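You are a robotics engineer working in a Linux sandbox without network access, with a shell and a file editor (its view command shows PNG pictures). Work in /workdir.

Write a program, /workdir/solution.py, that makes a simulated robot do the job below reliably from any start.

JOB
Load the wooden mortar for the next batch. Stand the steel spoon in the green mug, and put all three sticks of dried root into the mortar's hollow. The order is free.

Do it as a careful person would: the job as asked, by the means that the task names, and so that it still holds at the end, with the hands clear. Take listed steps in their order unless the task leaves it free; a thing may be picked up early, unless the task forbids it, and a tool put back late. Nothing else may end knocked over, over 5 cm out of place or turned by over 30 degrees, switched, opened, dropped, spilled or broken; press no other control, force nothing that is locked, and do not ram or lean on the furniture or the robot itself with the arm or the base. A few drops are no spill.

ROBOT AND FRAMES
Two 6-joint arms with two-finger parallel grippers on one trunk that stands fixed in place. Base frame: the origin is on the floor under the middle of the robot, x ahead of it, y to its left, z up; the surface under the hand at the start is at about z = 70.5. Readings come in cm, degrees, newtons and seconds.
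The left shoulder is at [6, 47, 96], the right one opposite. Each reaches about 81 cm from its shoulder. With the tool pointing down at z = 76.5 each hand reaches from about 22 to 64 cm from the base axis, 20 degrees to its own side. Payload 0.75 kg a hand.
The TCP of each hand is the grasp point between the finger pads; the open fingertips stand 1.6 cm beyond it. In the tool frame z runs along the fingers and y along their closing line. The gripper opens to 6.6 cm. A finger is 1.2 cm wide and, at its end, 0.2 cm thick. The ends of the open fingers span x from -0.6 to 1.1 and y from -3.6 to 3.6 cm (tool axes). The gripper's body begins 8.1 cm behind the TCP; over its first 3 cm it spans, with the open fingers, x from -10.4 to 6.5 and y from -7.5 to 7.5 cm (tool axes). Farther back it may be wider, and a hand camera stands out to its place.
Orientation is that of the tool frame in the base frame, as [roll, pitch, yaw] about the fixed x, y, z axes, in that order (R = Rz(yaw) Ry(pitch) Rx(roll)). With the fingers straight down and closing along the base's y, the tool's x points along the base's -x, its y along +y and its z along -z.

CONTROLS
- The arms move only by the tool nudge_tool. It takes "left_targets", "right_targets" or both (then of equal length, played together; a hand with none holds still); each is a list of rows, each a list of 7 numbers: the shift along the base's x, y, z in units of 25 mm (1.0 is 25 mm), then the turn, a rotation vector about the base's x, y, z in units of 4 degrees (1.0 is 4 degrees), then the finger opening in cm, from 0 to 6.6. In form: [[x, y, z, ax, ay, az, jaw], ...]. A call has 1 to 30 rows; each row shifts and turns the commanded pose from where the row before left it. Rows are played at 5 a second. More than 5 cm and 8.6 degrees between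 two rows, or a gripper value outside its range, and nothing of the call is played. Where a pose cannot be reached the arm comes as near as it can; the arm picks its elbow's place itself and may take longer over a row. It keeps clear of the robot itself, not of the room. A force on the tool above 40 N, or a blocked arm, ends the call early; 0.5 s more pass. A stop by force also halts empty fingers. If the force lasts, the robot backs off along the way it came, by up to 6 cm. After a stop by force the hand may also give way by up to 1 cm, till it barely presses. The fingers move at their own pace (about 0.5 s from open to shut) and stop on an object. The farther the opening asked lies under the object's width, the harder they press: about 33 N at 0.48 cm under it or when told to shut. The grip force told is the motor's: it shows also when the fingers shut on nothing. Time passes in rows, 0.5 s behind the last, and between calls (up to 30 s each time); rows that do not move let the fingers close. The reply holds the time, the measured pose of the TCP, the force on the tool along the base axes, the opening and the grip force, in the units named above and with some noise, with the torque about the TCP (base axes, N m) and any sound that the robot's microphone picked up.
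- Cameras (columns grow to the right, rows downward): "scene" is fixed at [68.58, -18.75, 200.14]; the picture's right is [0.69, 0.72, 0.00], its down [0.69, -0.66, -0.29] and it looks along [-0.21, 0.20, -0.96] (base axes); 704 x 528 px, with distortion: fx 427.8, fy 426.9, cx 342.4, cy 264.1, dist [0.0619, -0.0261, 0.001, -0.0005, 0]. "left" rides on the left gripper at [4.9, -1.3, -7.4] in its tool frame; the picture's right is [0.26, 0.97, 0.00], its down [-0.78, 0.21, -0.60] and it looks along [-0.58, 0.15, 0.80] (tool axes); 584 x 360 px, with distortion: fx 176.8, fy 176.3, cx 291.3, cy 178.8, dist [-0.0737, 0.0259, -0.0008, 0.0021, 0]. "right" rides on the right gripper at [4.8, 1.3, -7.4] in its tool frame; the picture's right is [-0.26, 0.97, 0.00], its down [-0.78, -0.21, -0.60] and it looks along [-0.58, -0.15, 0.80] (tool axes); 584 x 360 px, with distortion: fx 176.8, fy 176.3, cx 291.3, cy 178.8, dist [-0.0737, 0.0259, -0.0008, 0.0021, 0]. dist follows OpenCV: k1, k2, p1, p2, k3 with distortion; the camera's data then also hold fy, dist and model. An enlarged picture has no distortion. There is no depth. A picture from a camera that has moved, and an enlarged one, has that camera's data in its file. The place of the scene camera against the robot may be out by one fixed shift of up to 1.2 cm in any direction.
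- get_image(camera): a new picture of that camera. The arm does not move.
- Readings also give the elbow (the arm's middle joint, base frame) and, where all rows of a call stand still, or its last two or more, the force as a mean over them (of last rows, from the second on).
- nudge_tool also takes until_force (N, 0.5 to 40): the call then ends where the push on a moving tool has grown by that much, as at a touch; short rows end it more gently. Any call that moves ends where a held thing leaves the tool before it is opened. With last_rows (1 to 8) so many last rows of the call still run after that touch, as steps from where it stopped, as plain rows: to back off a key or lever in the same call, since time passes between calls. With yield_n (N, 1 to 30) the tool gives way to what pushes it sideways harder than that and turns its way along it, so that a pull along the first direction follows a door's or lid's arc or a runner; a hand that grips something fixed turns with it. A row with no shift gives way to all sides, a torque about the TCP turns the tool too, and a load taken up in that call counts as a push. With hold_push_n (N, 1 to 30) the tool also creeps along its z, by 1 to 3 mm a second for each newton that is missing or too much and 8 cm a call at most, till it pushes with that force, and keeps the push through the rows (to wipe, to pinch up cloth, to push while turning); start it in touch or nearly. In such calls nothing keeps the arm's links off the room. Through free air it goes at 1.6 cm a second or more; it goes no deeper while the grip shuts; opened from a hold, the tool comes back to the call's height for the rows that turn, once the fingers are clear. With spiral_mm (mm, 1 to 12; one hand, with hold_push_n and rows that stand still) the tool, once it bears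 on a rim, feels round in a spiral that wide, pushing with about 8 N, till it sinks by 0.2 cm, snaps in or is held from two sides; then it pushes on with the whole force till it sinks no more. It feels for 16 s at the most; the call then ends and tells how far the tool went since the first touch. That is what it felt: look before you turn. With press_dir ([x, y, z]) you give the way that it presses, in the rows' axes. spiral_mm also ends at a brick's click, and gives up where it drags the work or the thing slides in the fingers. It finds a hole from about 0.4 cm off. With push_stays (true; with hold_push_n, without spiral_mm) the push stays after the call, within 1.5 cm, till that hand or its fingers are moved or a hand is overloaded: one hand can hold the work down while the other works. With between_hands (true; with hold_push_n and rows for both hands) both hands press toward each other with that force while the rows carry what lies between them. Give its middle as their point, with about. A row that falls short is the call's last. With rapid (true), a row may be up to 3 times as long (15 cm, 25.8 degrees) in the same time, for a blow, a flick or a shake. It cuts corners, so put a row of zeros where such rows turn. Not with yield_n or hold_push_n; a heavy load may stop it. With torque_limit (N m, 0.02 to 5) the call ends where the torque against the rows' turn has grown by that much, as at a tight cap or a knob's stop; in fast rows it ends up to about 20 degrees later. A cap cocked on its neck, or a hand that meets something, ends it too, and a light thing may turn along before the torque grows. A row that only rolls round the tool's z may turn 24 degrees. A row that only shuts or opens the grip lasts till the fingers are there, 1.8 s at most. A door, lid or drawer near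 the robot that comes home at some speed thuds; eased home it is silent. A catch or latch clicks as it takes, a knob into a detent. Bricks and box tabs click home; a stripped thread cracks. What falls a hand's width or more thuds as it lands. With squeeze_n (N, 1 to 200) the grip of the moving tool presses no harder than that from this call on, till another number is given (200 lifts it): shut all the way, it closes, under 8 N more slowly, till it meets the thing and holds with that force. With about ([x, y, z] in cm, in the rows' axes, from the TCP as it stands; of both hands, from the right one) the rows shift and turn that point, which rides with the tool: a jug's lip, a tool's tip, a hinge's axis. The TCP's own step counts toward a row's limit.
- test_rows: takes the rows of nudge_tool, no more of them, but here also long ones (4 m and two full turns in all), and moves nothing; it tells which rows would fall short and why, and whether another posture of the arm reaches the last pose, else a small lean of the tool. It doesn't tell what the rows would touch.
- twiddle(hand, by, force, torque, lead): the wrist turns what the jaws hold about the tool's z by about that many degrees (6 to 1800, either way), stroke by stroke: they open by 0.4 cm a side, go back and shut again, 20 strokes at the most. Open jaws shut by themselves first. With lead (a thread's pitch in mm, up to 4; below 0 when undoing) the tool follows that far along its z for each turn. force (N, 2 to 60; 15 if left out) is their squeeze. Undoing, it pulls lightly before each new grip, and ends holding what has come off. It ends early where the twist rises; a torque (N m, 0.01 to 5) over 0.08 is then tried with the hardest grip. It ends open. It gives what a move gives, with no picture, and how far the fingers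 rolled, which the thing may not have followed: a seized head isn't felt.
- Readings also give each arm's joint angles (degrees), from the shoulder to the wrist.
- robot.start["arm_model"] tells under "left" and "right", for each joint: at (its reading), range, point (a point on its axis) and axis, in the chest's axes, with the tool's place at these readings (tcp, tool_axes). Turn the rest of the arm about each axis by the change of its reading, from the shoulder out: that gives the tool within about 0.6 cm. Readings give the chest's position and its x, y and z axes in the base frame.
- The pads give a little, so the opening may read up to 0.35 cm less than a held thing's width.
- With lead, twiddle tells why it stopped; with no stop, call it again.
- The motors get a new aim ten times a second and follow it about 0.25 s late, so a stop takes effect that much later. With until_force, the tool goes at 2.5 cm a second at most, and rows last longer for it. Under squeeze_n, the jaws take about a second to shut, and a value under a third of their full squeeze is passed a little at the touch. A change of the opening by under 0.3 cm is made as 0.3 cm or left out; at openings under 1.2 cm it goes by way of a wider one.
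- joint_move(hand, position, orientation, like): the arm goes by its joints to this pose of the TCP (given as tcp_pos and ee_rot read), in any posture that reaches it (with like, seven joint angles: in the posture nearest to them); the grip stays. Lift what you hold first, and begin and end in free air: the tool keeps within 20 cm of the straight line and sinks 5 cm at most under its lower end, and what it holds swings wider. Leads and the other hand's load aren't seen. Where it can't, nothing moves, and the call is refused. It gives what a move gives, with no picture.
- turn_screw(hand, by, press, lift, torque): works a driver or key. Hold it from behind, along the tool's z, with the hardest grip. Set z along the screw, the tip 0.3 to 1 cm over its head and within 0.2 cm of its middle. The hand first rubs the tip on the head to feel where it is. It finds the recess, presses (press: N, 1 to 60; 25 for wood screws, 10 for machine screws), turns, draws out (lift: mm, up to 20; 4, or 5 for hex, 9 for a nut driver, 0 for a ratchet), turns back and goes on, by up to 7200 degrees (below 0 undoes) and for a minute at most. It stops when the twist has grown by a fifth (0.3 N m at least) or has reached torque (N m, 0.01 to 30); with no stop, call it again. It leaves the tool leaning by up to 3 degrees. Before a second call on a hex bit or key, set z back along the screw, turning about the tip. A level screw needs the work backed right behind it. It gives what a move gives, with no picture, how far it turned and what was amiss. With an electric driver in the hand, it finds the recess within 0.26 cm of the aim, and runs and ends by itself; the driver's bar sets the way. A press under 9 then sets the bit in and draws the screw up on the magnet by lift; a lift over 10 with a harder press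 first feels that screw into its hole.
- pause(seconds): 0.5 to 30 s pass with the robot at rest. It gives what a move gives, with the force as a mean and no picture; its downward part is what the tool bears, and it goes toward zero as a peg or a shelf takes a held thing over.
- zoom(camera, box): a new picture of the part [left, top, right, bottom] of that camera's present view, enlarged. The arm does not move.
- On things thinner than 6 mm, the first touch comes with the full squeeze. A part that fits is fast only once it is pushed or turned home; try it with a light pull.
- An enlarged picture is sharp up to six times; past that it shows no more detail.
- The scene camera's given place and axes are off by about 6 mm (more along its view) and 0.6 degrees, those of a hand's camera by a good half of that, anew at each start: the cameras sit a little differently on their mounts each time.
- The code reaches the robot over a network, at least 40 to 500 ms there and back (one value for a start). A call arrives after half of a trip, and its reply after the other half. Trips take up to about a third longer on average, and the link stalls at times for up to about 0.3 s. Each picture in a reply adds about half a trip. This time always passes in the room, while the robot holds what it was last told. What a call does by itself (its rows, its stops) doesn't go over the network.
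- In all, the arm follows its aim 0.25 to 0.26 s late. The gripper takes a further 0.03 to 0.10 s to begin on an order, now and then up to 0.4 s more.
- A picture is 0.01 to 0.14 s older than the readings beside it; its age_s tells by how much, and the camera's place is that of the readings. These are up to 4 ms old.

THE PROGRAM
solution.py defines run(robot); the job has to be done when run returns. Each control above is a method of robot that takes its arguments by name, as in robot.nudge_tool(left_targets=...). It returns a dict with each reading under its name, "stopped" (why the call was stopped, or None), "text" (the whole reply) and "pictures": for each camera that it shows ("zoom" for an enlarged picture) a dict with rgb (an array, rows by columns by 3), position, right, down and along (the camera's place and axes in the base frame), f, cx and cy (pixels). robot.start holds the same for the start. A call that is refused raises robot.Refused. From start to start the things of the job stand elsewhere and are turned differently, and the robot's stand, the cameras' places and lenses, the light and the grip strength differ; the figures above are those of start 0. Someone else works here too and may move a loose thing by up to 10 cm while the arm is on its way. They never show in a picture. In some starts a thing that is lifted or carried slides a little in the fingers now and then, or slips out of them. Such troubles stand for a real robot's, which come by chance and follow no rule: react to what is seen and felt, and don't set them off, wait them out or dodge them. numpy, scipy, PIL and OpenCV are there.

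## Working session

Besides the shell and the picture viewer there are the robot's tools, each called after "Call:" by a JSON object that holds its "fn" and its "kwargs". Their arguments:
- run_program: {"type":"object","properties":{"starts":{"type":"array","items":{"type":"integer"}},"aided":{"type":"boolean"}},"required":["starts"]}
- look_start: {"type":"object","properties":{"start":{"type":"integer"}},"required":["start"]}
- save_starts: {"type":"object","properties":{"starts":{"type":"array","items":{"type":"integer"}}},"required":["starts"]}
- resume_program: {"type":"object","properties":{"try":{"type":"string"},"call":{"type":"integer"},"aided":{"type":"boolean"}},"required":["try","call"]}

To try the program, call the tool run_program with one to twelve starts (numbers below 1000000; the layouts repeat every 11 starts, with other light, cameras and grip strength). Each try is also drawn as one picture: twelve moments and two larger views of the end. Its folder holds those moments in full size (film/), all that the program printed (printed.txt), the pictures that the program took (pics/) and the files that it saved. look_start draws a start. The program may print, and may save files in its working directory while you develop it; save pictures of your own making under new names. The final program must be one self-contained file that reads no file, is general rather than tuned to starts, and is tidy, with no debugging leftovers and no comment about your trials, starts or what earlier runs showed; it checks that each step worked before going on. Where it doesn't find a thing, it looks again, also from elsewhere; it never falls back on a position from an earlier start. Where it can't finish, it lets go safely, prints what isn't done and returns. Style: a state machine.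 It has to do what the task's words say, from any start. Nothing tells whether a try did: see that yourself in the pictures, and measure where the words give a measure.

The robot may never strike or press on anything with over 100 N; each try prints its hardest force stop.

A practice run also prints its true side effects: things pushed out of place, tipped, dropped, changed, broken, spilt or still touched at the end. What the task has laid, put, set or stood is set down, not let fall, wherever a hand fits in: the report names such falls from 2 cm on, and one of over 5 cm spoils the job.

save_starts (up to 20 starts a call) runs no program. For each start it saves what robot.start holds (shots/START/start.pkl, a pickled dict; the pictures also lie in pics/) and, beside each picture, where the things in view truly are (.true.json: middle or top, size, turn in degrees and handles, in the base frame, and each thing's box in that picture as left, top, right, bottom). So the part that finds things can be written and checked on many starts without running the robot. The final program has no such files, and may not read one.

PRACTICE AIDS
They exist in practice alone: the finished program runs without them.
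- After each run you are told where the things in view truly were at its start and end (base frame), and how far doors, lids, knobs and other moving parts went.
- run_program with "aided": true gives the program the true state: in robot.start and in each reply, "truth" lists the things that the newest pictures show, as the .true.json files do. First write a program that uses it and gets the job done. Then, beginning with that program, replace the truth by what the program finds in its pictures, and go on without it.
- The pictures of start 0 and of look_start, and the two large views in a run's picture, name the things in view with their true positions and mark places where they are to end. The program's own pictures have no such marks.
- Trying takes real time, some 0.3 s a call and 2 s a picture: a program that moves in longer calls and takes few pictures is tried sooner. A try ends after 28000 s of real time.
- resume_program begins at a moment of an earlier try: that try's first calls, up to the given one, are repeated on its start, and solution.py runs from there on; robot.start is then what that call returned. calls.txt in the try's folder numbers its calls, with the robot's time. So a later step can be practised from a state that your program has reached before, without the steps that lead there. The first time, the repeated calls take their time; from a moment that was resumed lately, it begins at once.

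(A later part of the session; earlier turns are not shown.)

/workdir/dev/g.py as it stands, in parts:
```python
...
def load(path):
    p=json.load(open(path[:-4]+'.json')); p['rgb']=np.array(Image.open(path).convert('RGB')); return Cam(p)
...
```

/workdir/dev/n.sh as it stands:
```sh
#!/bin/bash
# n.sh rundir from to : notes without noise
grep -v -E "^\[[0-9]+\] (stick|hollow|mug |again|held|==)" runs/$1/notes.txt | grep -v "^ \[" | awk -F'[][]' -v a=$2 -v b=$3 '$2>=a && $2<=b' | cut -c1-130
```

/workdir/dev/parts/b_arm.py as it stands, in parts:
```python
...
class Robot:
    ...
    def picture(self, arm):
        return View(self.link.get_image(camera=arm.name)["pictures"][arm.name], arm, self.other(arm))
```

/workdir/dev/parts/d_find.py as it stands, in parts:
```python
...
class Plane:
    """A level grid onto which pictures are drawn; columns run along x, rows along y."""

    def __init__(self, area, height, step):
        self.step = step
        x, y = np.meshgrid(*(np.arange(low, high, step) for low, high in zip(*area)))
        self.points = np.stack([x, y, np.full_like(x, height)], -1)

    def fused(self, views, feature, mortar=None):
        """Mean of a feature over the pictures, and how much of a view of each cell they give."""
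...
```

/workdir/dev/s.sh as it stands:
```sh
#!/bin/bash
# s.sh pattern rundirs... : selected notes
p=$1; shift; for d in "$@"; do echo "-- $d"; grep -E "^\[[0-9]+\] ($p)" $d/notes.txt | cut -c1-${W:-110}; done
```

Call:
{"fn": "run_program", "kwargs": {"starts": [35,36,37,38,39], "aided": true}}

```text
start 35: the program ran to its end; ended at 344 s after 180 calls; force stops 0; side effects: none; picture: runs/009_start35/film.png
truly, at the start (base frame, cm): steel spoon middle [33.5, -1.2, 83.8], turned 179.0 degrees; mug middle [41.6, -32.3, 75.2], turned 52.0 degrees; phone stand middle [78.2, 72.7, 89.5], turned -19.0 degrees; stick of dried root middle [32.5, 36.8, 71.6], turned 175.0 degrees; wooden mortar middle [43.1, 8.1, 76.7], turned 179.0 degrees; stick of dried root middle [35.8, 25.3, 71.7], turned -168.0 degrees; stick of dried root middle [44.0, 47.2, 71.6], turned 86.0 degrees; blue pail middle [63.3, 45.3, 80.4], turned -90.0 degrees
truly, at the end (base frame, cm): steel spoon middle [40.2, -4.9, 71.5], turned -179.0 degrees; mug middle [41.6, -32.3, 75.2], turned 52.0 degrees; phone stand middle [78.2, 72.7, 89.5], turned -19.0 degrees; stick of dried root middle [43.6, 9.6, 76.4], turned 138.0 degrees; wooden mortar middle [43.1, 8.1, 76.7], turned 179.0 degrees; stick of dried root middle [41.2, 4.6, 77.8], turned 156.0 degrees; stick of dried root middle [42.0, 7.2, 76.0], turned -44.0 degrees; blue pail middle [63.3, 45.3, 80.4], turned -90.0 degrees
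truly, parts that move: bristles of the flat brush turns from -45 (shut) to 45 (open) degrees: 1.3 at the start, 1.3 to 1.3 on the way, 1.3 at the end; upper pole of the phone stand slides from 0 (shut) to 200 (open) mm: -0 at the start, -0 to -0 on the way, -0 at the end; tilting head of the phone stand turns from -40 (shut) to 60 (open) degrees: 0 at the start, 0 to 0 on the way, 0 at the end; sprung jaw of the phone stand slides from 0 (shut) to 25 (open) mm: -0 at the start, -0 to -0 on the way, -0 at the end
carry: the mug is no longer where it was
carry: the mug is no longer where it was
carry: the mug is no longer where it was
Not done: the spoon does not stand in the mug

start 36: the program ran to its end; ended at 323 s after 194 calls; force stops 0; side effects: none; picture: runs/009_start36/film.png
truly, at the start (base frame, cm): steel spoon middle [51.1, 5.6, 83.8], turned 16.0 degrees; mug middle [41.3, -31.9, 75.2], turned -87.0 degrees; phone stand middle [94.8, 66.8, 89.5], turned 39.0 degrees; stick of dried root middle [44.1, 26.3, 71.6], turned -70.0 degrees; wooden mortar middle [44.4, -6.0, 76.7], turned 16.0 degrees; stick of dried root middle [50.8, 19.5, 71.7], turned 85.0 degrees; stick of dried root middle [44.7, 40.5, 71.6], turned -96.0 degrees; blue pail middle [73.3, 40.3, 80.4], turned -90.0 degrees
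truly, at the end (base frame, cm): steel spoon middle [43.9, -28.5, 79.2], turned -149.0 degrees; mug middle [41.3, -31.9, 75.2], turned -87.0 degrees; phone stand middle [94.8, 66.8, 89.5], turned 39.0 degrees; stick of dried root middle [42.1, -6.3, 76.6], turned -49.0 degrees; wooden mortar middle [44.4, -6.0, 76.7], turned 16.0 degrees; stick of dried root middle [43.9, -3.7, 78.1], turned 128.0 degrees; stick of dried root middle [45.7, -5.0, 76.1], turned 132.0 degrees
truly, parts that move: bristles of the flat brush turns from -45 (shut) to 45 (open) degrees: 1.3 at the start, 1.3 to 1.3 on the way, 1.3 at the end; right leg of the small tripod turns from 0 (shut) to 40 (open) degrees: -0 at the start, -0 to -0 on the way, -0 at the end; left leg of the small tripod turns from 0 (shut) to 40 (open) degrees: 0 at the start, 0 to 0 on the way, 0 at the end
carry: the mortar is no longer where it was
carry: the mortar is no longer where it was
carry: the mortar is no longer where it was
carry: the mortar is no longer where it was
carry: the mortar is no longer where it was
inspect: the stick of root is not seen where it was put
Not done: only 2 of the sticks are in the hollow

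start 37: the program ran to its end; ended at 502 s after 326 calls; force stops 0; side effects: none; picture: runs/009_start37/film.png
truly, at the start (base frame, cm): steel spoon middle [51.3, -16.4, 83.8], turned -80.0 degrees; mug middle [46.6, -43.5, 75.2], turned 62.0 degrees; phone stand middle [81.0, 73.0, 89.5], turned -10.0 degrees; stick of dried root middle [38.8, 26.5, 71.6], turned 29.0 degrees; wooden mortar middle [40.4, -8.6, 76.7], turned -80.0 degrees; stick of dried root middle [47.0, 24.0, 71.7], turned -90.0 degrees; stick of dried root middle [43.3, 42.1, 71.6], turned 104.0 degrees
truly, at the end (base frame, cm): steel spoon middle [46.3, -42.5, 78.8], turned -99.0 degrees; mug middle [46.6, -43.5, 75.2], turned 62.0 degrees; phone stand middle [81.0, 73.0, 89.5], turned -10.0 degrees; stick of dried root middle [42.0, -6.9, 76.6], turned -57.0 degrees; wooden mortar middle [40.4, -8.6, 76.7], turned -80.0 degrees; stick of dried root middle [39.3, -7.0, 78.5], turned -59.0 degrees; stick of dried root middle [39.8, -8.9, 76.0], turned 122.0 degrees; blue pail middle [68.3, 45.3, 80.4], turned -90.0 degrees
truly, parts that move: bristles of the flat brush turns from -45 (shut) to 45 (open) degrees: 1.3 at the start, 1.3 to 1.3 on the way, 1.3 at the end; upper pole of the phone stand slides from 0 (shut) to 200 (open) mm: -0 at the start, -0 to -0 on the way, -0 at the end; tilting head of the phone stand turns from -40 (shut) to 60 (open) degrees: 0 at the start, 0 to 0 on the way, 0 at the end
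carry: the mug is no longer where it was
carry: the mug is no longer where it was
approach: the stick of root is no longer where it was
approach: the stick of root is no longer where it was
grasp: the stick of root is no longer where it was
grasp: the stick of root is no longer where it was
approach: the stick of root is no longer where it was
approach: the stick of root is no longer where it was
inspect: the stick of root is not seen where it was put
Not done: only 2 of the sticks are in the hollow

start 38: the program ran to its end; ended at 466 s after 290 calls; force stops 1, the hardest at 49 N; side effects: none; picture: runs/009_start38/film.png
truly, at the start (base frame, cm): steel spoon middle [49.8, -13.5, 83.8], turned -8.0 degrees; mug middle [44.9, -51.3, 75.2], turned -141.0 degrees; phone stand middle [83.3, 66.4, 89.5], turned -21.0 degrees; stick of dried root middle [39.1, 14.6, 71.6], turned -53.0 degrees; wooden mortar middle [39.0, -21.4, 76.7], turned -9.0 degrees; stick of dried root middle [50.2, 14.1, 71.7], turned 89.0 degrees; stick of dried root middle [46.5, 27.3, 71.6], turned 70.0 degrees
truly, at the end (base frame, cm): steel spoon middle [48.0, -48.1, 78.9], turned -113.0 degrees; mug middle [44.9, -51.3, 75.2], turned -141.0 degrees; phone stand middle [83.3, 66.4, 89.5], turned -21.0 degrees; stick of dried root middle [37.0, -20.0, 76.6], turned 44.0 degrees; wooden mortar middle [39.0, -21.4, 76.7], turned -9.0 degrees; stick of dried root middle [40.7, -23.8, 77.3], turned 42.0 degrees; stick of dried root middle [39.3, -21.7, 76.0], turned -138.0 degrees; blue pail middle [68.3, 35.3, 80.4], turned -90.0 degrees; white dosing cup middle [73.2, 31.4, 74.1], turned -90.0 degrees
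truly, parts that move: bristles of the flat brush turns from -45 (shut) to 45 (open) degrees: 1.3 at the start, 1.3 to 1.3 on the way, 1.3 at the end
carry: stopped in row 6 (left hand): the held thing left the tool; the commanded pose is now the measured one
carry: stopped in row 1 (right hand): the held thing left the tool; the commanded pose is now the measured one
grasp: stopped in row 1 (right hand): the force on the tool passed its limit at 49 N (the readings are from after the stop); the commanded pose is now the measured one
Done.

start 39: the program ran to its end; ended at 602 s after 281 calls; force stops 0; side effects: none; picture: runs/009_start39/film.png
truly, at the start (base frame, cm): steel spoon middle [53.7, -18.8, 83.8], turned -85.0 degrees; mug middle [45.0, -37.6, 75.2], turned 7.0 degrees; phone stand middle [95.2, 63.9, 89.5], turned 139.0 degrees; stick of dried root middle [36.6, 14.0, 71.6], turned -10.0 degrees; wooden mortar middle [43.6, -10.1, 76.7], turned -85.0 degrees; stick of dried root middle [47.0, 14.0, 71.7], turned -90.0 degrees; stick of dried root middle [35.7, 33.7, 71.6], turned 78.0 degrees
truly, at the end (base frame, cm): steel spoon middle [57.0, -20.4, 79.7], turned -15.0 degrees; mug middle [45.0, -37.6, 75.2], turned 7.0 degrees; phone stand middle [95.2, 63.9, 89.5], turned 139.0 degrees; stick of dried root middle [41.1, -7.8, 77.0], turned -134.0 degrees; wooden mortar middle [43.6, -10.1, 76.7], turned -85.0 degrees; stick of dried root middle [44.8, -12.2, 76.5], turned -141.0 degrees; stick of dried root middle [43.2, -9.6, 76.0], turned 43.0 degrees; blue pail middle [68.3, 35.3, 80.4], turned -90.0 degrees
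truly, parts that move: bristles of the flat brush turns from -45 (shut) to 45 (open) degrees: 1.3 at the start, 1.3 to 1.3 on the way, 1.3 at the end
carry: the mug is no longer where it was
carry: the mug is no longer where it was
carry: the mug is no longer where it was
carry: the mug is no longer where it was
carry: there is no way to set the spoon down
carry: there is no way to set the spoon down
Not done: the spoon does not stand in the mug
```

```bash
cd /workdir && dev/s.sh "mug|hollow|in hand|goal|TROUBLE|site" runs/009_start35 | head -32; dev/s.sh "hollow|TROUBLE|site|laid" runs/009_start36; cat > dev/pics.py <<'E'
import sys,pickle,numpy as np,cv2
# pics.py [scale cols] run:call,call ...
args=sys.argv[1:]; scale=float(args[0]); cols=int(args[1]); ims=[]
for a in args[2:]:
    d,ns=a.split(':'); c=pickle.load(open(f'/workdir/runs/{d}/log.pkl','rb'))
    for n in map(int,ns.split(',')):
        while c[n][0]!='get_image': n-=1
        im=c[n][2]['pictures'][c[n][1]['camera']]['rgb']; im=(255*(im/255.)**0.75).astype(np.uint8)
        im=cv2.resize(im,None,fx=scale,fy=scale,interpolation=cv2.INTER_AREA).copy(); cv2.putText(im,f"{d.split('start')[1]}:{n}{c[n][1]['camera'][0]}",(4,im.shape[0]-6),0,0.6,(255,255,0),2); ims.append(im)
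ims+=[ims[0]*0]*(-len(ims)%cols)
cv2.imwrite('/workdir/v/a.png',np.vstack([np.hstack(ims[i:i+cols]) for i in range(0,len(ims),cols)])[...,::-1])
E
```

```text
-- runs/009_start35
[21] hollow 0.7578889091645968 [43.45  7.93 82.7 ]
[21] mug 0.7948227264836007 [ 40.91 -34.07  79.91] 37.70373129472785
[30] goal 0.28153861799017377 [ 40.89 -32.29  82.83] [-0.4   0.8  -0.44]
[32] in hand 0.6325777400889325 1.733463394271757 [ 0.43  0.04 -0.59] [5.02 6.5  1.86]
[32] mug 0.560719738980137 [ 47.11 -37.42  80.  ] 20.27366507805221
[32] site moved [ 6.21 -3.35  0.  ]
[32] goal 0.24972533851391499 [ 48.14 -35.94  83.42] [-0.06  0.85 -0.52]
[34] in hand 0.7587305043653065 0.21490888876511788 [-0.15  0.09  0.06] [4.89 0.7  0.32]
[34] mug 0.4118807972131612 [ 63.38 -47.95  80.  ] 0.0
[34] mug 0.3614552849617009 [ 63.47 -46.88  80.  ] 0.0
[34] mug 0.17139367043863976 [ 57.31 -43.99  80.  ] 3.6699139663156006
[34] TROUBLE the mug is no longer where it was
[36] goal 0.24972533851391499 [ 48.14 -35.94  83.42] [-0.06  0.85 -0.52]
[38] in hand 0.7110239658350478 0.21224520540878558 [-0.1   0.09  0.03] [3.06 1.08 0.14]
[38] mug 0.3167290084248809 [ 64.43 -44.34  80.  ] 0.0
[38] mug 0.24532414914858613 [ 64.17 -46.15  80.  ] 0.0
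[38] mug 0.2335778329040041 [ 54.04 -40.83  80.  ] 10.071176173952116
[38] TROUBLE the mug is no longer where it was
[40] goal 0.24972533851391499 [ 48.14 -35.94  83.42] [-0.06  0.85 -0.52]
[42] in hand 0.715463995107896 0.4961712045141274 [-0.13  0.15  0.28] [ 2.89 -0.68  0.77]
[42] mug 0.31440878943605033 [ 64.49 -44.46  80.  ] 0.0
[42] mug 0.22971248002004416 [ 54.02 -40.93  80.  ] 10.067442265641478
[42] mug 0.18638280931535625 [ 56.96 -42.42  80.  ] 3.540313131646313
[42] TROUBLE the mug is no longer where it was
[71] hollow 0.7783694209154397 [43.47  7.8  82.62]
[71] mug 0.7851402153883126 [ 40.8  -33.98  79.89] 39.18443724361758
[86] hollow 0.7737093862875576 [43.56  7.79 82.6 ]
[86] mug 0.7819186944011747 [ 40.83 -34.13  79.78] 40.56710700827196
[96] goal 0.6483233138464713 [44.15  5.76 77.59] [ 0.09 -0.29 -0.95]
[98] hollow 0.5952080477737572 [43.32  8.03 82.6 ]
[98] site moved [-0.24  0.24  0.  ]
-- runs/009_start36
[21] hollow 0.7732857037490906 [44.85 -6.1  82.52]
[34] site moved [0.04 0.24 0.  ]
[55] hollow 0.3909628163786607 [44.57 -6.12 82.6 ]
[55] TROUBLE the mortar is no longer where it was
[59] hollow 0.4445298938040911 [44.55 -6.12 82.6 ]
[59] TROUBLE the mortar is no longer where it was
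[63] hollow 0.4261012940566855 [ 37.52 -12.29  82.6 ]
[63] TROUBLE the mortar is no longer where it was
[92] hollow 0.8015674990662127 [44.82 -6.05 82.49]
[103] hollow 0.43815953683469877 [45.09 -6.8  82.6 ]
[103] TROUBLE the mortar is no longer where it was
[107] hollow 0.4629575180365802 [44.77 -6.14 82.6 ]
[107] site moved [-0.05 -0.09  0.  ]
[115] laid 0.755768358707428 (array([46.37, -4.54, 76.8 ]), 144.0)
[125] hollow 0.6514416413342112 [44.53 -5.67 82.6 ]
[125] site moved [-0.24  0.46  0.  ]
[133] laid 0.6390377283096313 (array([42.53, -5.67, 76.8 ]), 124.0)
[143] hollow 0.4367116800673897 [44.5  -5.96 82.6 ]
[143] TROUBLE the mortar is no longer where it was
[147] hollow 0.530952068147912 [44.59 -5.81 82.6 ]
[147] site moved [ 0.06 -0.14  0.  ]
[156] laid 0.2377985119819641 (array([48.39, -8.41, 76.8 ]), 144.0)
[156] TROUBLE the stick of root is not seen where it was put
[179] hollow 0.8144381570147906 [44.86 -6.05 82.5 ]
[179] laid 0.3887063264846802 (array([41.46, -7.85, 79.6 ]), 119.99999999999999)
[194] hollow 0.7932356678944483 [44.89 -6.06 82.47]
[194] laid 0.3930446207523346 (array([41.49, -7.86, 79.6 ]), 119.99999999999999)
```

```bash
cd /workdir && python3 dev/pics.py 0.8 4 009_start35:32,34 009_start39:33,40 009_start36:55,63,103,143,115,133,156,173
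```

```text
(no output)
```

View /workdir/v/a.png

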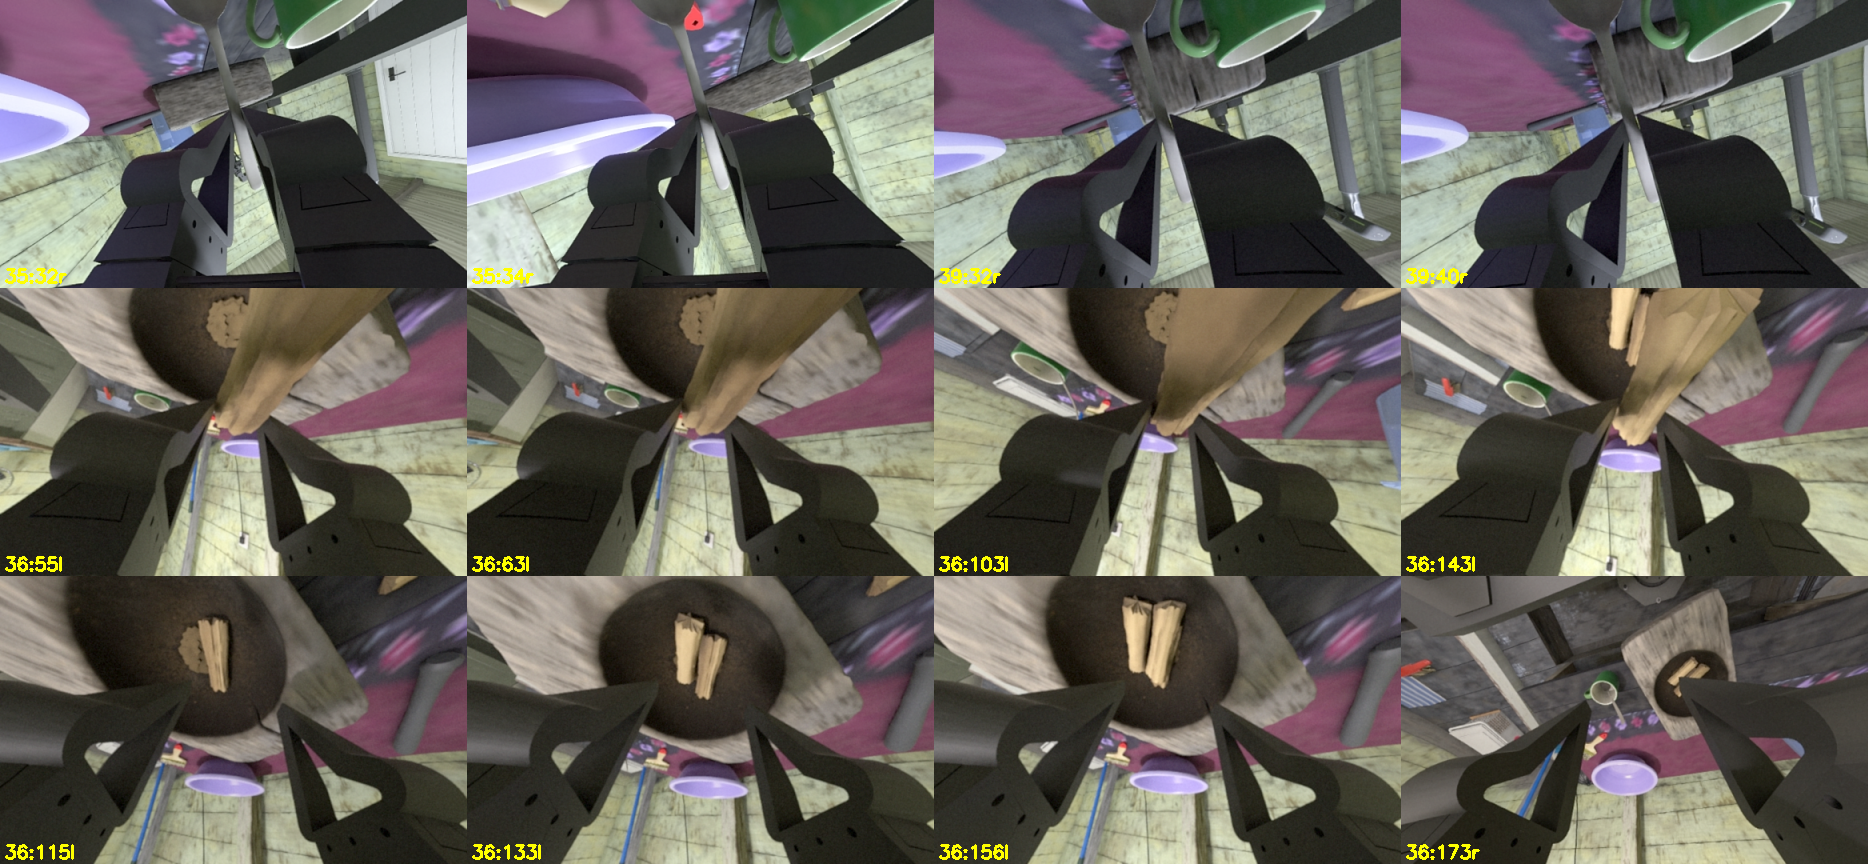

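```bash
cd /workdir && dev/s.sh "plan|seen|TROUBLE" runs/009_start37 | sed -n 6,40p; dev/n.sh 009_start38 60 300 | grep -B4 -A1 TROUBLE | cut -c1-120; dev/s.sh "plan|in hand|TROUBLE|spoon" runs/009_start39 | head -22
```

```text
[36] TROUBLE the mug is no longer where it was
[52] plan stick of root [42.6  42.6  71.65] left False 2.1077840937483385 [-0.56  0.   -0.83]
[55] seen [ 0.2 -0.2  0. ] [0. 0. 0.]
[57] seen [-0.  -0.4  0. ] [0. 0. 0.]
[71] plan stick of root [40.8  27.8  71.65] left False 2.255447470378071 [ 0.24 -0.   -0.97]
[73] TROUBLE the stick of root is no longer where it was
[99] plan stick of root [38.2  26.6  71.65] left False 1.9645050768488974 [ 0.41  0.   -0.91]
[102] seen [-0.  -0.2  0. ] [ 0.  0. -4.]
[104] seen [-0.   0.2  0. ] [0. 0. 4.]
[118] plan stick of root [46.4  24.4  71.65] left False 2.1432991668128616 [-0.24  0.   -0.97]
[120] TROUBLE the stick of root is no longer where it was
[146] plan stick of root [46.4  24.4  71.65] left False 2.211466797159686 [-0.24  0.   -0.97]
[149] seen [0.4 0.2 0. ] [0. 0. 0.]
[151] TROUBLE the stick of root is no longer where it was
[177] plan stick of root [46.4  24.4  71.65] left False 2.210933948655812 [-0.24  0.   -0.97]
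[180] seen [0.4 0.  0. ] [0. 0. 0.]
[182] TROUBLE the stick of root is no longer where it was
[208] plan stick of root [46.4  24.4  71.65] left False 2.2115597065973076 [-0.24  0.   -0.97]
[211] TROUBLE the stick of root is no longer where it was
[237] plan stick of root [46.4  24.4  71.65] left False 2.20984756965899 [-0.24  0.   -0.97]
[240] TROUBLE the stick of root is no longer where it was
[266] plan stick of root [46.4  24.4  71.65] left False 2.2125999038779423 [-0.24  0.   -0.97]
[269] seen [0.4 0.  0. ] [0. 0. 0.]
[271] seen [-0.2  0.2  0. ] [0. 0. 0.]
[288] TROUBLE the stick of root is not seen where it was put
[108] straight right [ 0.06 -0.13  0.06] [-0.12 -0.1  -0.26] F [2.3 2.8 6.4] 6.01
[109] width 2.97 [4.6 5.2 8.8] [ 0.11 -0.12  0.17]
[110] straight right [ 0.   -0.03  0.03] [-0.26 -0.16 -0.04] F [ -0.7  -1.3 -10.1] 3.07
[110] goal 0.5936897305272937 [ 39.31 -20.82  76.69] [-0. -0. -1.]
[111] TROUBLE stopped in row 1 (right hand): the held thing left the tool; the commanded pose is now the measured one
[114] straight right [0.03 0.04 0.2 ] [ 0.4  -0.38  0.08] F [-1.5 -0.5 -9.5] 3.2
--
[219] straight right [ 0.08  0.12 -0.05] [0.05 0.16 0.1 ] F [3.5 3.3 6.7] 6.01
[220] straight right [ 0.01 -0.04 -0.51] [-0.17  0.14 -0.46] F [ 4.3  3.5 20.6] 6.01
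[221] straight right [-0.01 -0.05 -0.49] [-0.28  0.06 -0.27] F [-1.5 -6.4 25. ] 6.01
[222] straight right [-0.05 -0.1  -0.49] [-0.49 -0.01 -0.18] F [ 0.  -2.7 37.4] 6.04
[223] TROUBLE stopped in row 1 (right hand): the force on the tool passed its limit at 49 N (the readings are from after
[226] straight right [0.06 0.05 0.4 ] [ 0.49 -0.4  -0.05] F [-1.3 -1.7 -9.3] 6.6
-- runs/009_start39
[21] spoon 83.0 [0.66 0.58 0.37 0.33]
[21] plan spoon [ 53.74 -19.41  84.12] right False 1.1887947529083536 [ 0.17 -0.   -0.98]
[32] in hand 0.659669107076648 0.7314518731481839 [ 0.09  0.3  -0.25] [-4.08 -4.12  1.59]
[32] TROUBLE the mug is no longer where it was
[36] in hand 0.6413025717752123 0.8169453524806531 [ 0.04  0.27 -0.3 ] [-3.5  -5.36  1.69]
[36] TROUBLE the mug is no longer where it was
[40] in hand 0.6550026077996874 0.6798035031229434 [ 0.17  0.31 -0.65] [-0.34 -4.4   2.1 ]
[40] TROUBLE the mug is no longer where it was
[69] spoon 83.0 [0.65 0.57 0.51 0.51]
[69] plan spoon [ 53.88 -19.42  84.06] right False 1.8848561773937105 [ 0.17 -0.   -0.98]
[80] in hand 0.5039780917847582 2.919686848659577 [-1.57  0.25  0.  ] [-12.77 -13.61  -0.19]
[80] TROUBLE the mug is no longer where it was
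[82] TROUBLE there is no way to set the spoon down
[84] TROUBLE there is no way to set the spoon down
[113] spoon 83.0 [0.38 0.36 0.3  0.3 ]
[113] spoon 70.5 [0.46 0.45 0.39 0.39]
[128] spoon 83.0 [0.33 0.32 0.37 0.35]
[128] spoon 70.5 [0.46 0.44 0.38 0.37]
[128] plan stick of root [36.4  33.2  71.65] left True 0.8657530480257388 [ 0.  0. -1.]
[133] plan stick of root [34.8  27.8  71.65] left True 0.8473227469181388 [ 0.  0. -1.]
[149] plan stick of root [34.22  0.1  84.24] right False 0.6636238177058386 [ 0.  0. -1.]
```

```bash
cd /workdir && dev/s.sh "stick" runs/009_start37 | grep -E "^\[(73|120|151|149|211)\]"; dev/n.sh 009_start38 40 60 | cut -c1-110;  dev/n.sh 009_start38 213 219 | cut -c1-110; cat > dev/tr.py <<'E'
import sys,pickle,numpy as np
# tr.py run word from to : changes of the truth
d,w,a,b=sys.argv[1],sys.argv[2],int(sys.argv[3]),int(sys.argv[4]); c=pickle.load(open(f'/workdir/runs/{d}/log.pkl','rb')); seen=[]
for n,(name,kw,r) in enumerate(c[:b+1]):
    for t in r.get('truth') or []:
        if w in t['name']:
            k=np.array([*t['centre'],t['tilt']/10]); 
            if not any(np.abs(k-o).max()<0.35 for o in seen[-12:]):
                seen.append(k)
                if n>=a: print(n,t['centre'],'yaw',t['yaw'],'tilt',t['tilt'],t['foot_top_z'])
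E
python3 dev/tr.py 009_start38 root 50 230; python3 dev/tr.py 009_start39 spoon 20 130; python3 dev/pics.py 0.8 4 009_start37:73,120,149,151 009_start38:218 009_start39:80,109,111
```

```text
[73] stick 70.5 0.4641243517398834 [46.6 24.4] 88.0
[120] stick 70.5 0.47067758440971375 [46.8 24.6] 92.0
[149] stick 70.5 0.5851975083351135 [46.8 24.6] 92.0
[149] stick 70.5 0.002000781474635005 [42.4 10. ] 4.0
[151] stick 70.5 0.35948529839515686 [46.6 24.6] 92.0
[211] stick 70.5 0.43232688307762146 [46.8 24.6] 92.0
[40] straight right [0.04 0.08 0.17] [-0.08 -0.18 -0.05] F [ -0.5   2.9 -10. ] 6.6
[41] travel right [-0.04  0.09  0.01] [0.45 0.7  0.28] 6.6
[42] leaning [0.65 0.68 0.7  0.69]
[42] plan stick of root [46.2  27.2  71.65] left True 1.2842459866930163 [ 0.47 -0.   -0.88]
[43] travel right [-0.22  0.02 -0.34] [0.07 0.41 0.15] 6.6
[44] travel left [ 0.4  -0.07  0.88] [-1.3  -2.66 -0.68] 6.6
[45] seen [0.2 0.2 0. ] [ 0.  0. -4.]
[46] travel left [ 0.19 -0.22  0.46] [-0.47 -0.74  0.21] 6.6
[47] seen [ 0.  -0.2  0. ] [0. 0. 4.]
[48] straight left [-0.08  0.07 -0.43] [0.49 0.47 0.11] F [-11.6  10.2   4.5] 6.01
[49] straight left [ 0.06  0.03 -0.07] [ 0.17  0.21 -0.2 ] F [-11.1   8.8   7.1] 6.01
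[50] width 3.0 [-9.   9.8  6.7] [-0.06  0.12 -0.04]
[51] straight left [ 0.23 -0.08  0.42] [-0.6  -1.03 -0.07] F [ 12.9 -10.4 -10.5] 3.0
[51] goal 0.9045711178797163 [ 26.17 -12.95  84.85] [-0.08 -0.46 -0.88]
[52] TROUBLE stopped in row 6 (left hand): the held thing left the tool; the commanded pose is now the measure
[55] straight left [-0.01 -0.08  0.62] [-0.79 -0.24 -0.17] F [ 1.1  0.1 -8.7] 3.2
[56] straight left [-0.16  0.18 -0.02] [ 0.11 -0.15  0.17] F [ 0.6 -0.7 -8.1] 6.6
[57] travel left [-0.28  0.06 -0.95] [-0.85 -0.31 -0.34] 6.6
[213] straight left [-0.19  0.21  0.04] [ 0.03  0.17 -0.26] F [ 1.8 -2.2 -8.4] 6.6
[213] plan stick of root [ 25.81 -13.62  84.88] right False 1.47663265474629 [ 0.  0. -1.]
[214] travel left [ 0.12  0.29 -2.21] [ 2.15  1.51 -0.49] 6.6
[215] travel right [-0.   0.1  1.1] [-0.08 -0.93  0.07] 6.6
[216] seen [ 0.    0.4  -0.73] [ 0.39  0.01 -0.6 ]
[217] travel right [-0.06  0.06 -0.27] [-0.15  0.02 -0.32] 6.6
[218] seen [-0. -0.  0.] [0. 0. 0.]
[219] straight right [ 0.08  0.12 -0.05] [0.05 0.16 0.1 ] F [3.5 3.3 6.7] 6.01
51 [46.3, 27.4, 75.2] yaw 70.0 tilt 1 [74.0, 76.4]
52 [45.9, 28.5, 71.6] yaw 35.0 tilt 0 [70.5, 72.8]
86 [46.0, 28.3, 71.7] yaw 34.0 tilt 5 [70.4, 73.0]
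87 [45.9, 28.4, 75.4] yaw 34.0 tilt 5 [74.1, 76.7]
88 [27.4, -9.5, 98.9] yaw -101.0 tilt 5 [97.6, 100.2]
90 [26.1, -12.8, 88.0] yaw -101.0 tilt 9 [86.6, 89.4]
91 [26.2, -13.1, 86.1] yaw -100.0 tilt 10 [84.7, 87.5]
92 [26.2, -13.2, 84.3] yaw -100.0 tilt 9 [82.9, 85.7]
93 [26.0, -13.1, 84.1] yaw -100.0 tilt 0 [83.0, 85.3]
99 [26.6, -16.8, 84.2] yaw -100.0 tilt 1 [83.0, 85.4]
100 [39.1, 14.6, 71.6] yaw -53.0 tilt 0 [70.5, 72.7]
100 [50.2, 14.1, 71.7] yaw 89.0 tilt 0 [70.5, 72.9]
100 [27.0, -19.4, 84.1] yaw -102.0 tilt 0 [83.0, 85.3]
101 [27.2, -21.1, 84.1] yaw -102.0 tilt 0 [83.0, 85.3]
110 [27.1, -21.1, 88.1] yaw -101.0 tilt 1 [86.9, 89.3]
111 [26.4, -20.9, 84.1] yaw -99.0 tilt 0 [83.0, 85.3]
146 [26.4, -20.8, 87.9] yaw -99.0 tilt 0 [86.8, 89.1]
147 [40.0, -22.1, 93.5] yaw -143.0 tilt 3 [92.2, 94.7]
149 [38.5, -21.9, 80.5] yaw -143.0 tilt 4 [79.2, 81.8]
150 [38.4, -21.7, 78.3] yaw -143.0 tilt 4 [77.0, 79.5]
151 [38.7, -21.5, 76.3] yaw -143.0 tilt 4 [75.0, 77.7]
165 [50.0, 14.2, 75.0] yaw 88.0 tilt 1 [73.7, 76.2]
166 [28.4, -12.3, 96.8] yaw 81.0 tilt 1 [95.5, 98.0]
167 [39.1, 14.6, 71.6] yaw -53.0 tilt 0 [70.5, 72.7]
168 [25.9, -12.8, 87.3] yaw 80.0 tilt 1 [86.1, 88.6]
169 [26.0, -13.5, 88.9] yaw 80.0 tilt 1 [87.7, 90.2]
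170 [26.0, -13.3, 88.4] yaw 80.0 tilt 1 [87.1, 89.6]
171 [26.0, -13.3, 86.3] yaw 80.0 tilt 1 [85.1, 87.5]
172 [26.0, -13.2, 84.4] yaw 80.0 tilt 0 [83.2, 85.6]
184 [26.1, -13.2, 87.9] yaw 80.0 tilt 1 [86.7, 89.2]
185 [40.0, -21.6, 93.9] yaw 36.0 tilt 1 [92.7, 95.2]
187 [39.3, -22.9, 82.1] yaw 36.0 tilt 1 [80.9, 83.4]
188 [39.4, -22.9, 79.8] yaw 36.0 tilt 1 [78.5, 81.0]
188 [38.8, -21.5, 76.0] yaw -143.0 tilt 6 [74.7, 77.3]
189 [39.6, -22.7, 78.2] yaw 35.0 tilt 1 [76.9, 79.5]
190 [40.2, -23.3, 77.1] yaw 37.0 tilt 59 [75.0, 79.2]
191 [39.1, 14.6, 71.6] yaw -53.0 tilt 0 [70.5, 72.7]
204 [39.0, 14.6, 75.0] yaw -52.0 tilt 2 [73.7, 76.2]
205 [28.3, -13.4, 92.2] yaw 81.0 tilt 1 [91.1, 93.4]
207 [25.9, -13.2, 87.1] yaw 81.0 tilt 2 [85.8, 88.3]
209 [25.8, -13.2, 86.3] yaw 81.0 tilt 2 [85.2, 87.5]
210 [25.9, -13.3, 84.9] yaw 81.0 tilt 2 [83.7, 86.0]
211 [25.9, -13.2, 84.1] yaw 81.0 tilt 0 [83.0, 85.2]
30 [54.2, -18.6, 88.0] yaw -84.0 tilt 17 [86.5, 89.5]
31 [54.6, -42.0, 82.6] yaw -88.0 tilt 73 [73.2, 91.9]
34 [55.0, -42.1, 89.9] yaw -91.0 tilt 73 [80.5, 99.2]
35 [54.7, -41.9, 83.4] yaw -81.0 tilt 73 [74.1, 92.8]
40 [55.1, -42.0, 83.5] yaw -81.0 tilt 73 [74.1, 92.9]
77 [54.1, -18.8, 83.9] yaw -82.0 tilt 14 [82.5, 85.3]
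79 [55.0, -42.1, 82.7] yaw -89.0 tilt 73 [73.4, 92.0]
84 [55.1, -42.1, 90.3] yaw -91.0 tilt 73 [81.0, 99.6]
87 [54.0, -20.6, 87.7] yaw -75.0 tilt 31 [84.1, 91.2]
88 [54.4, -20.3, 84.7] yaw -71.0 tilt 105 [81.9, 87.5]
89 [56.8, -20.5, 79.8] yaw -23.0 tilt 83 [70.3, 89.4]
```

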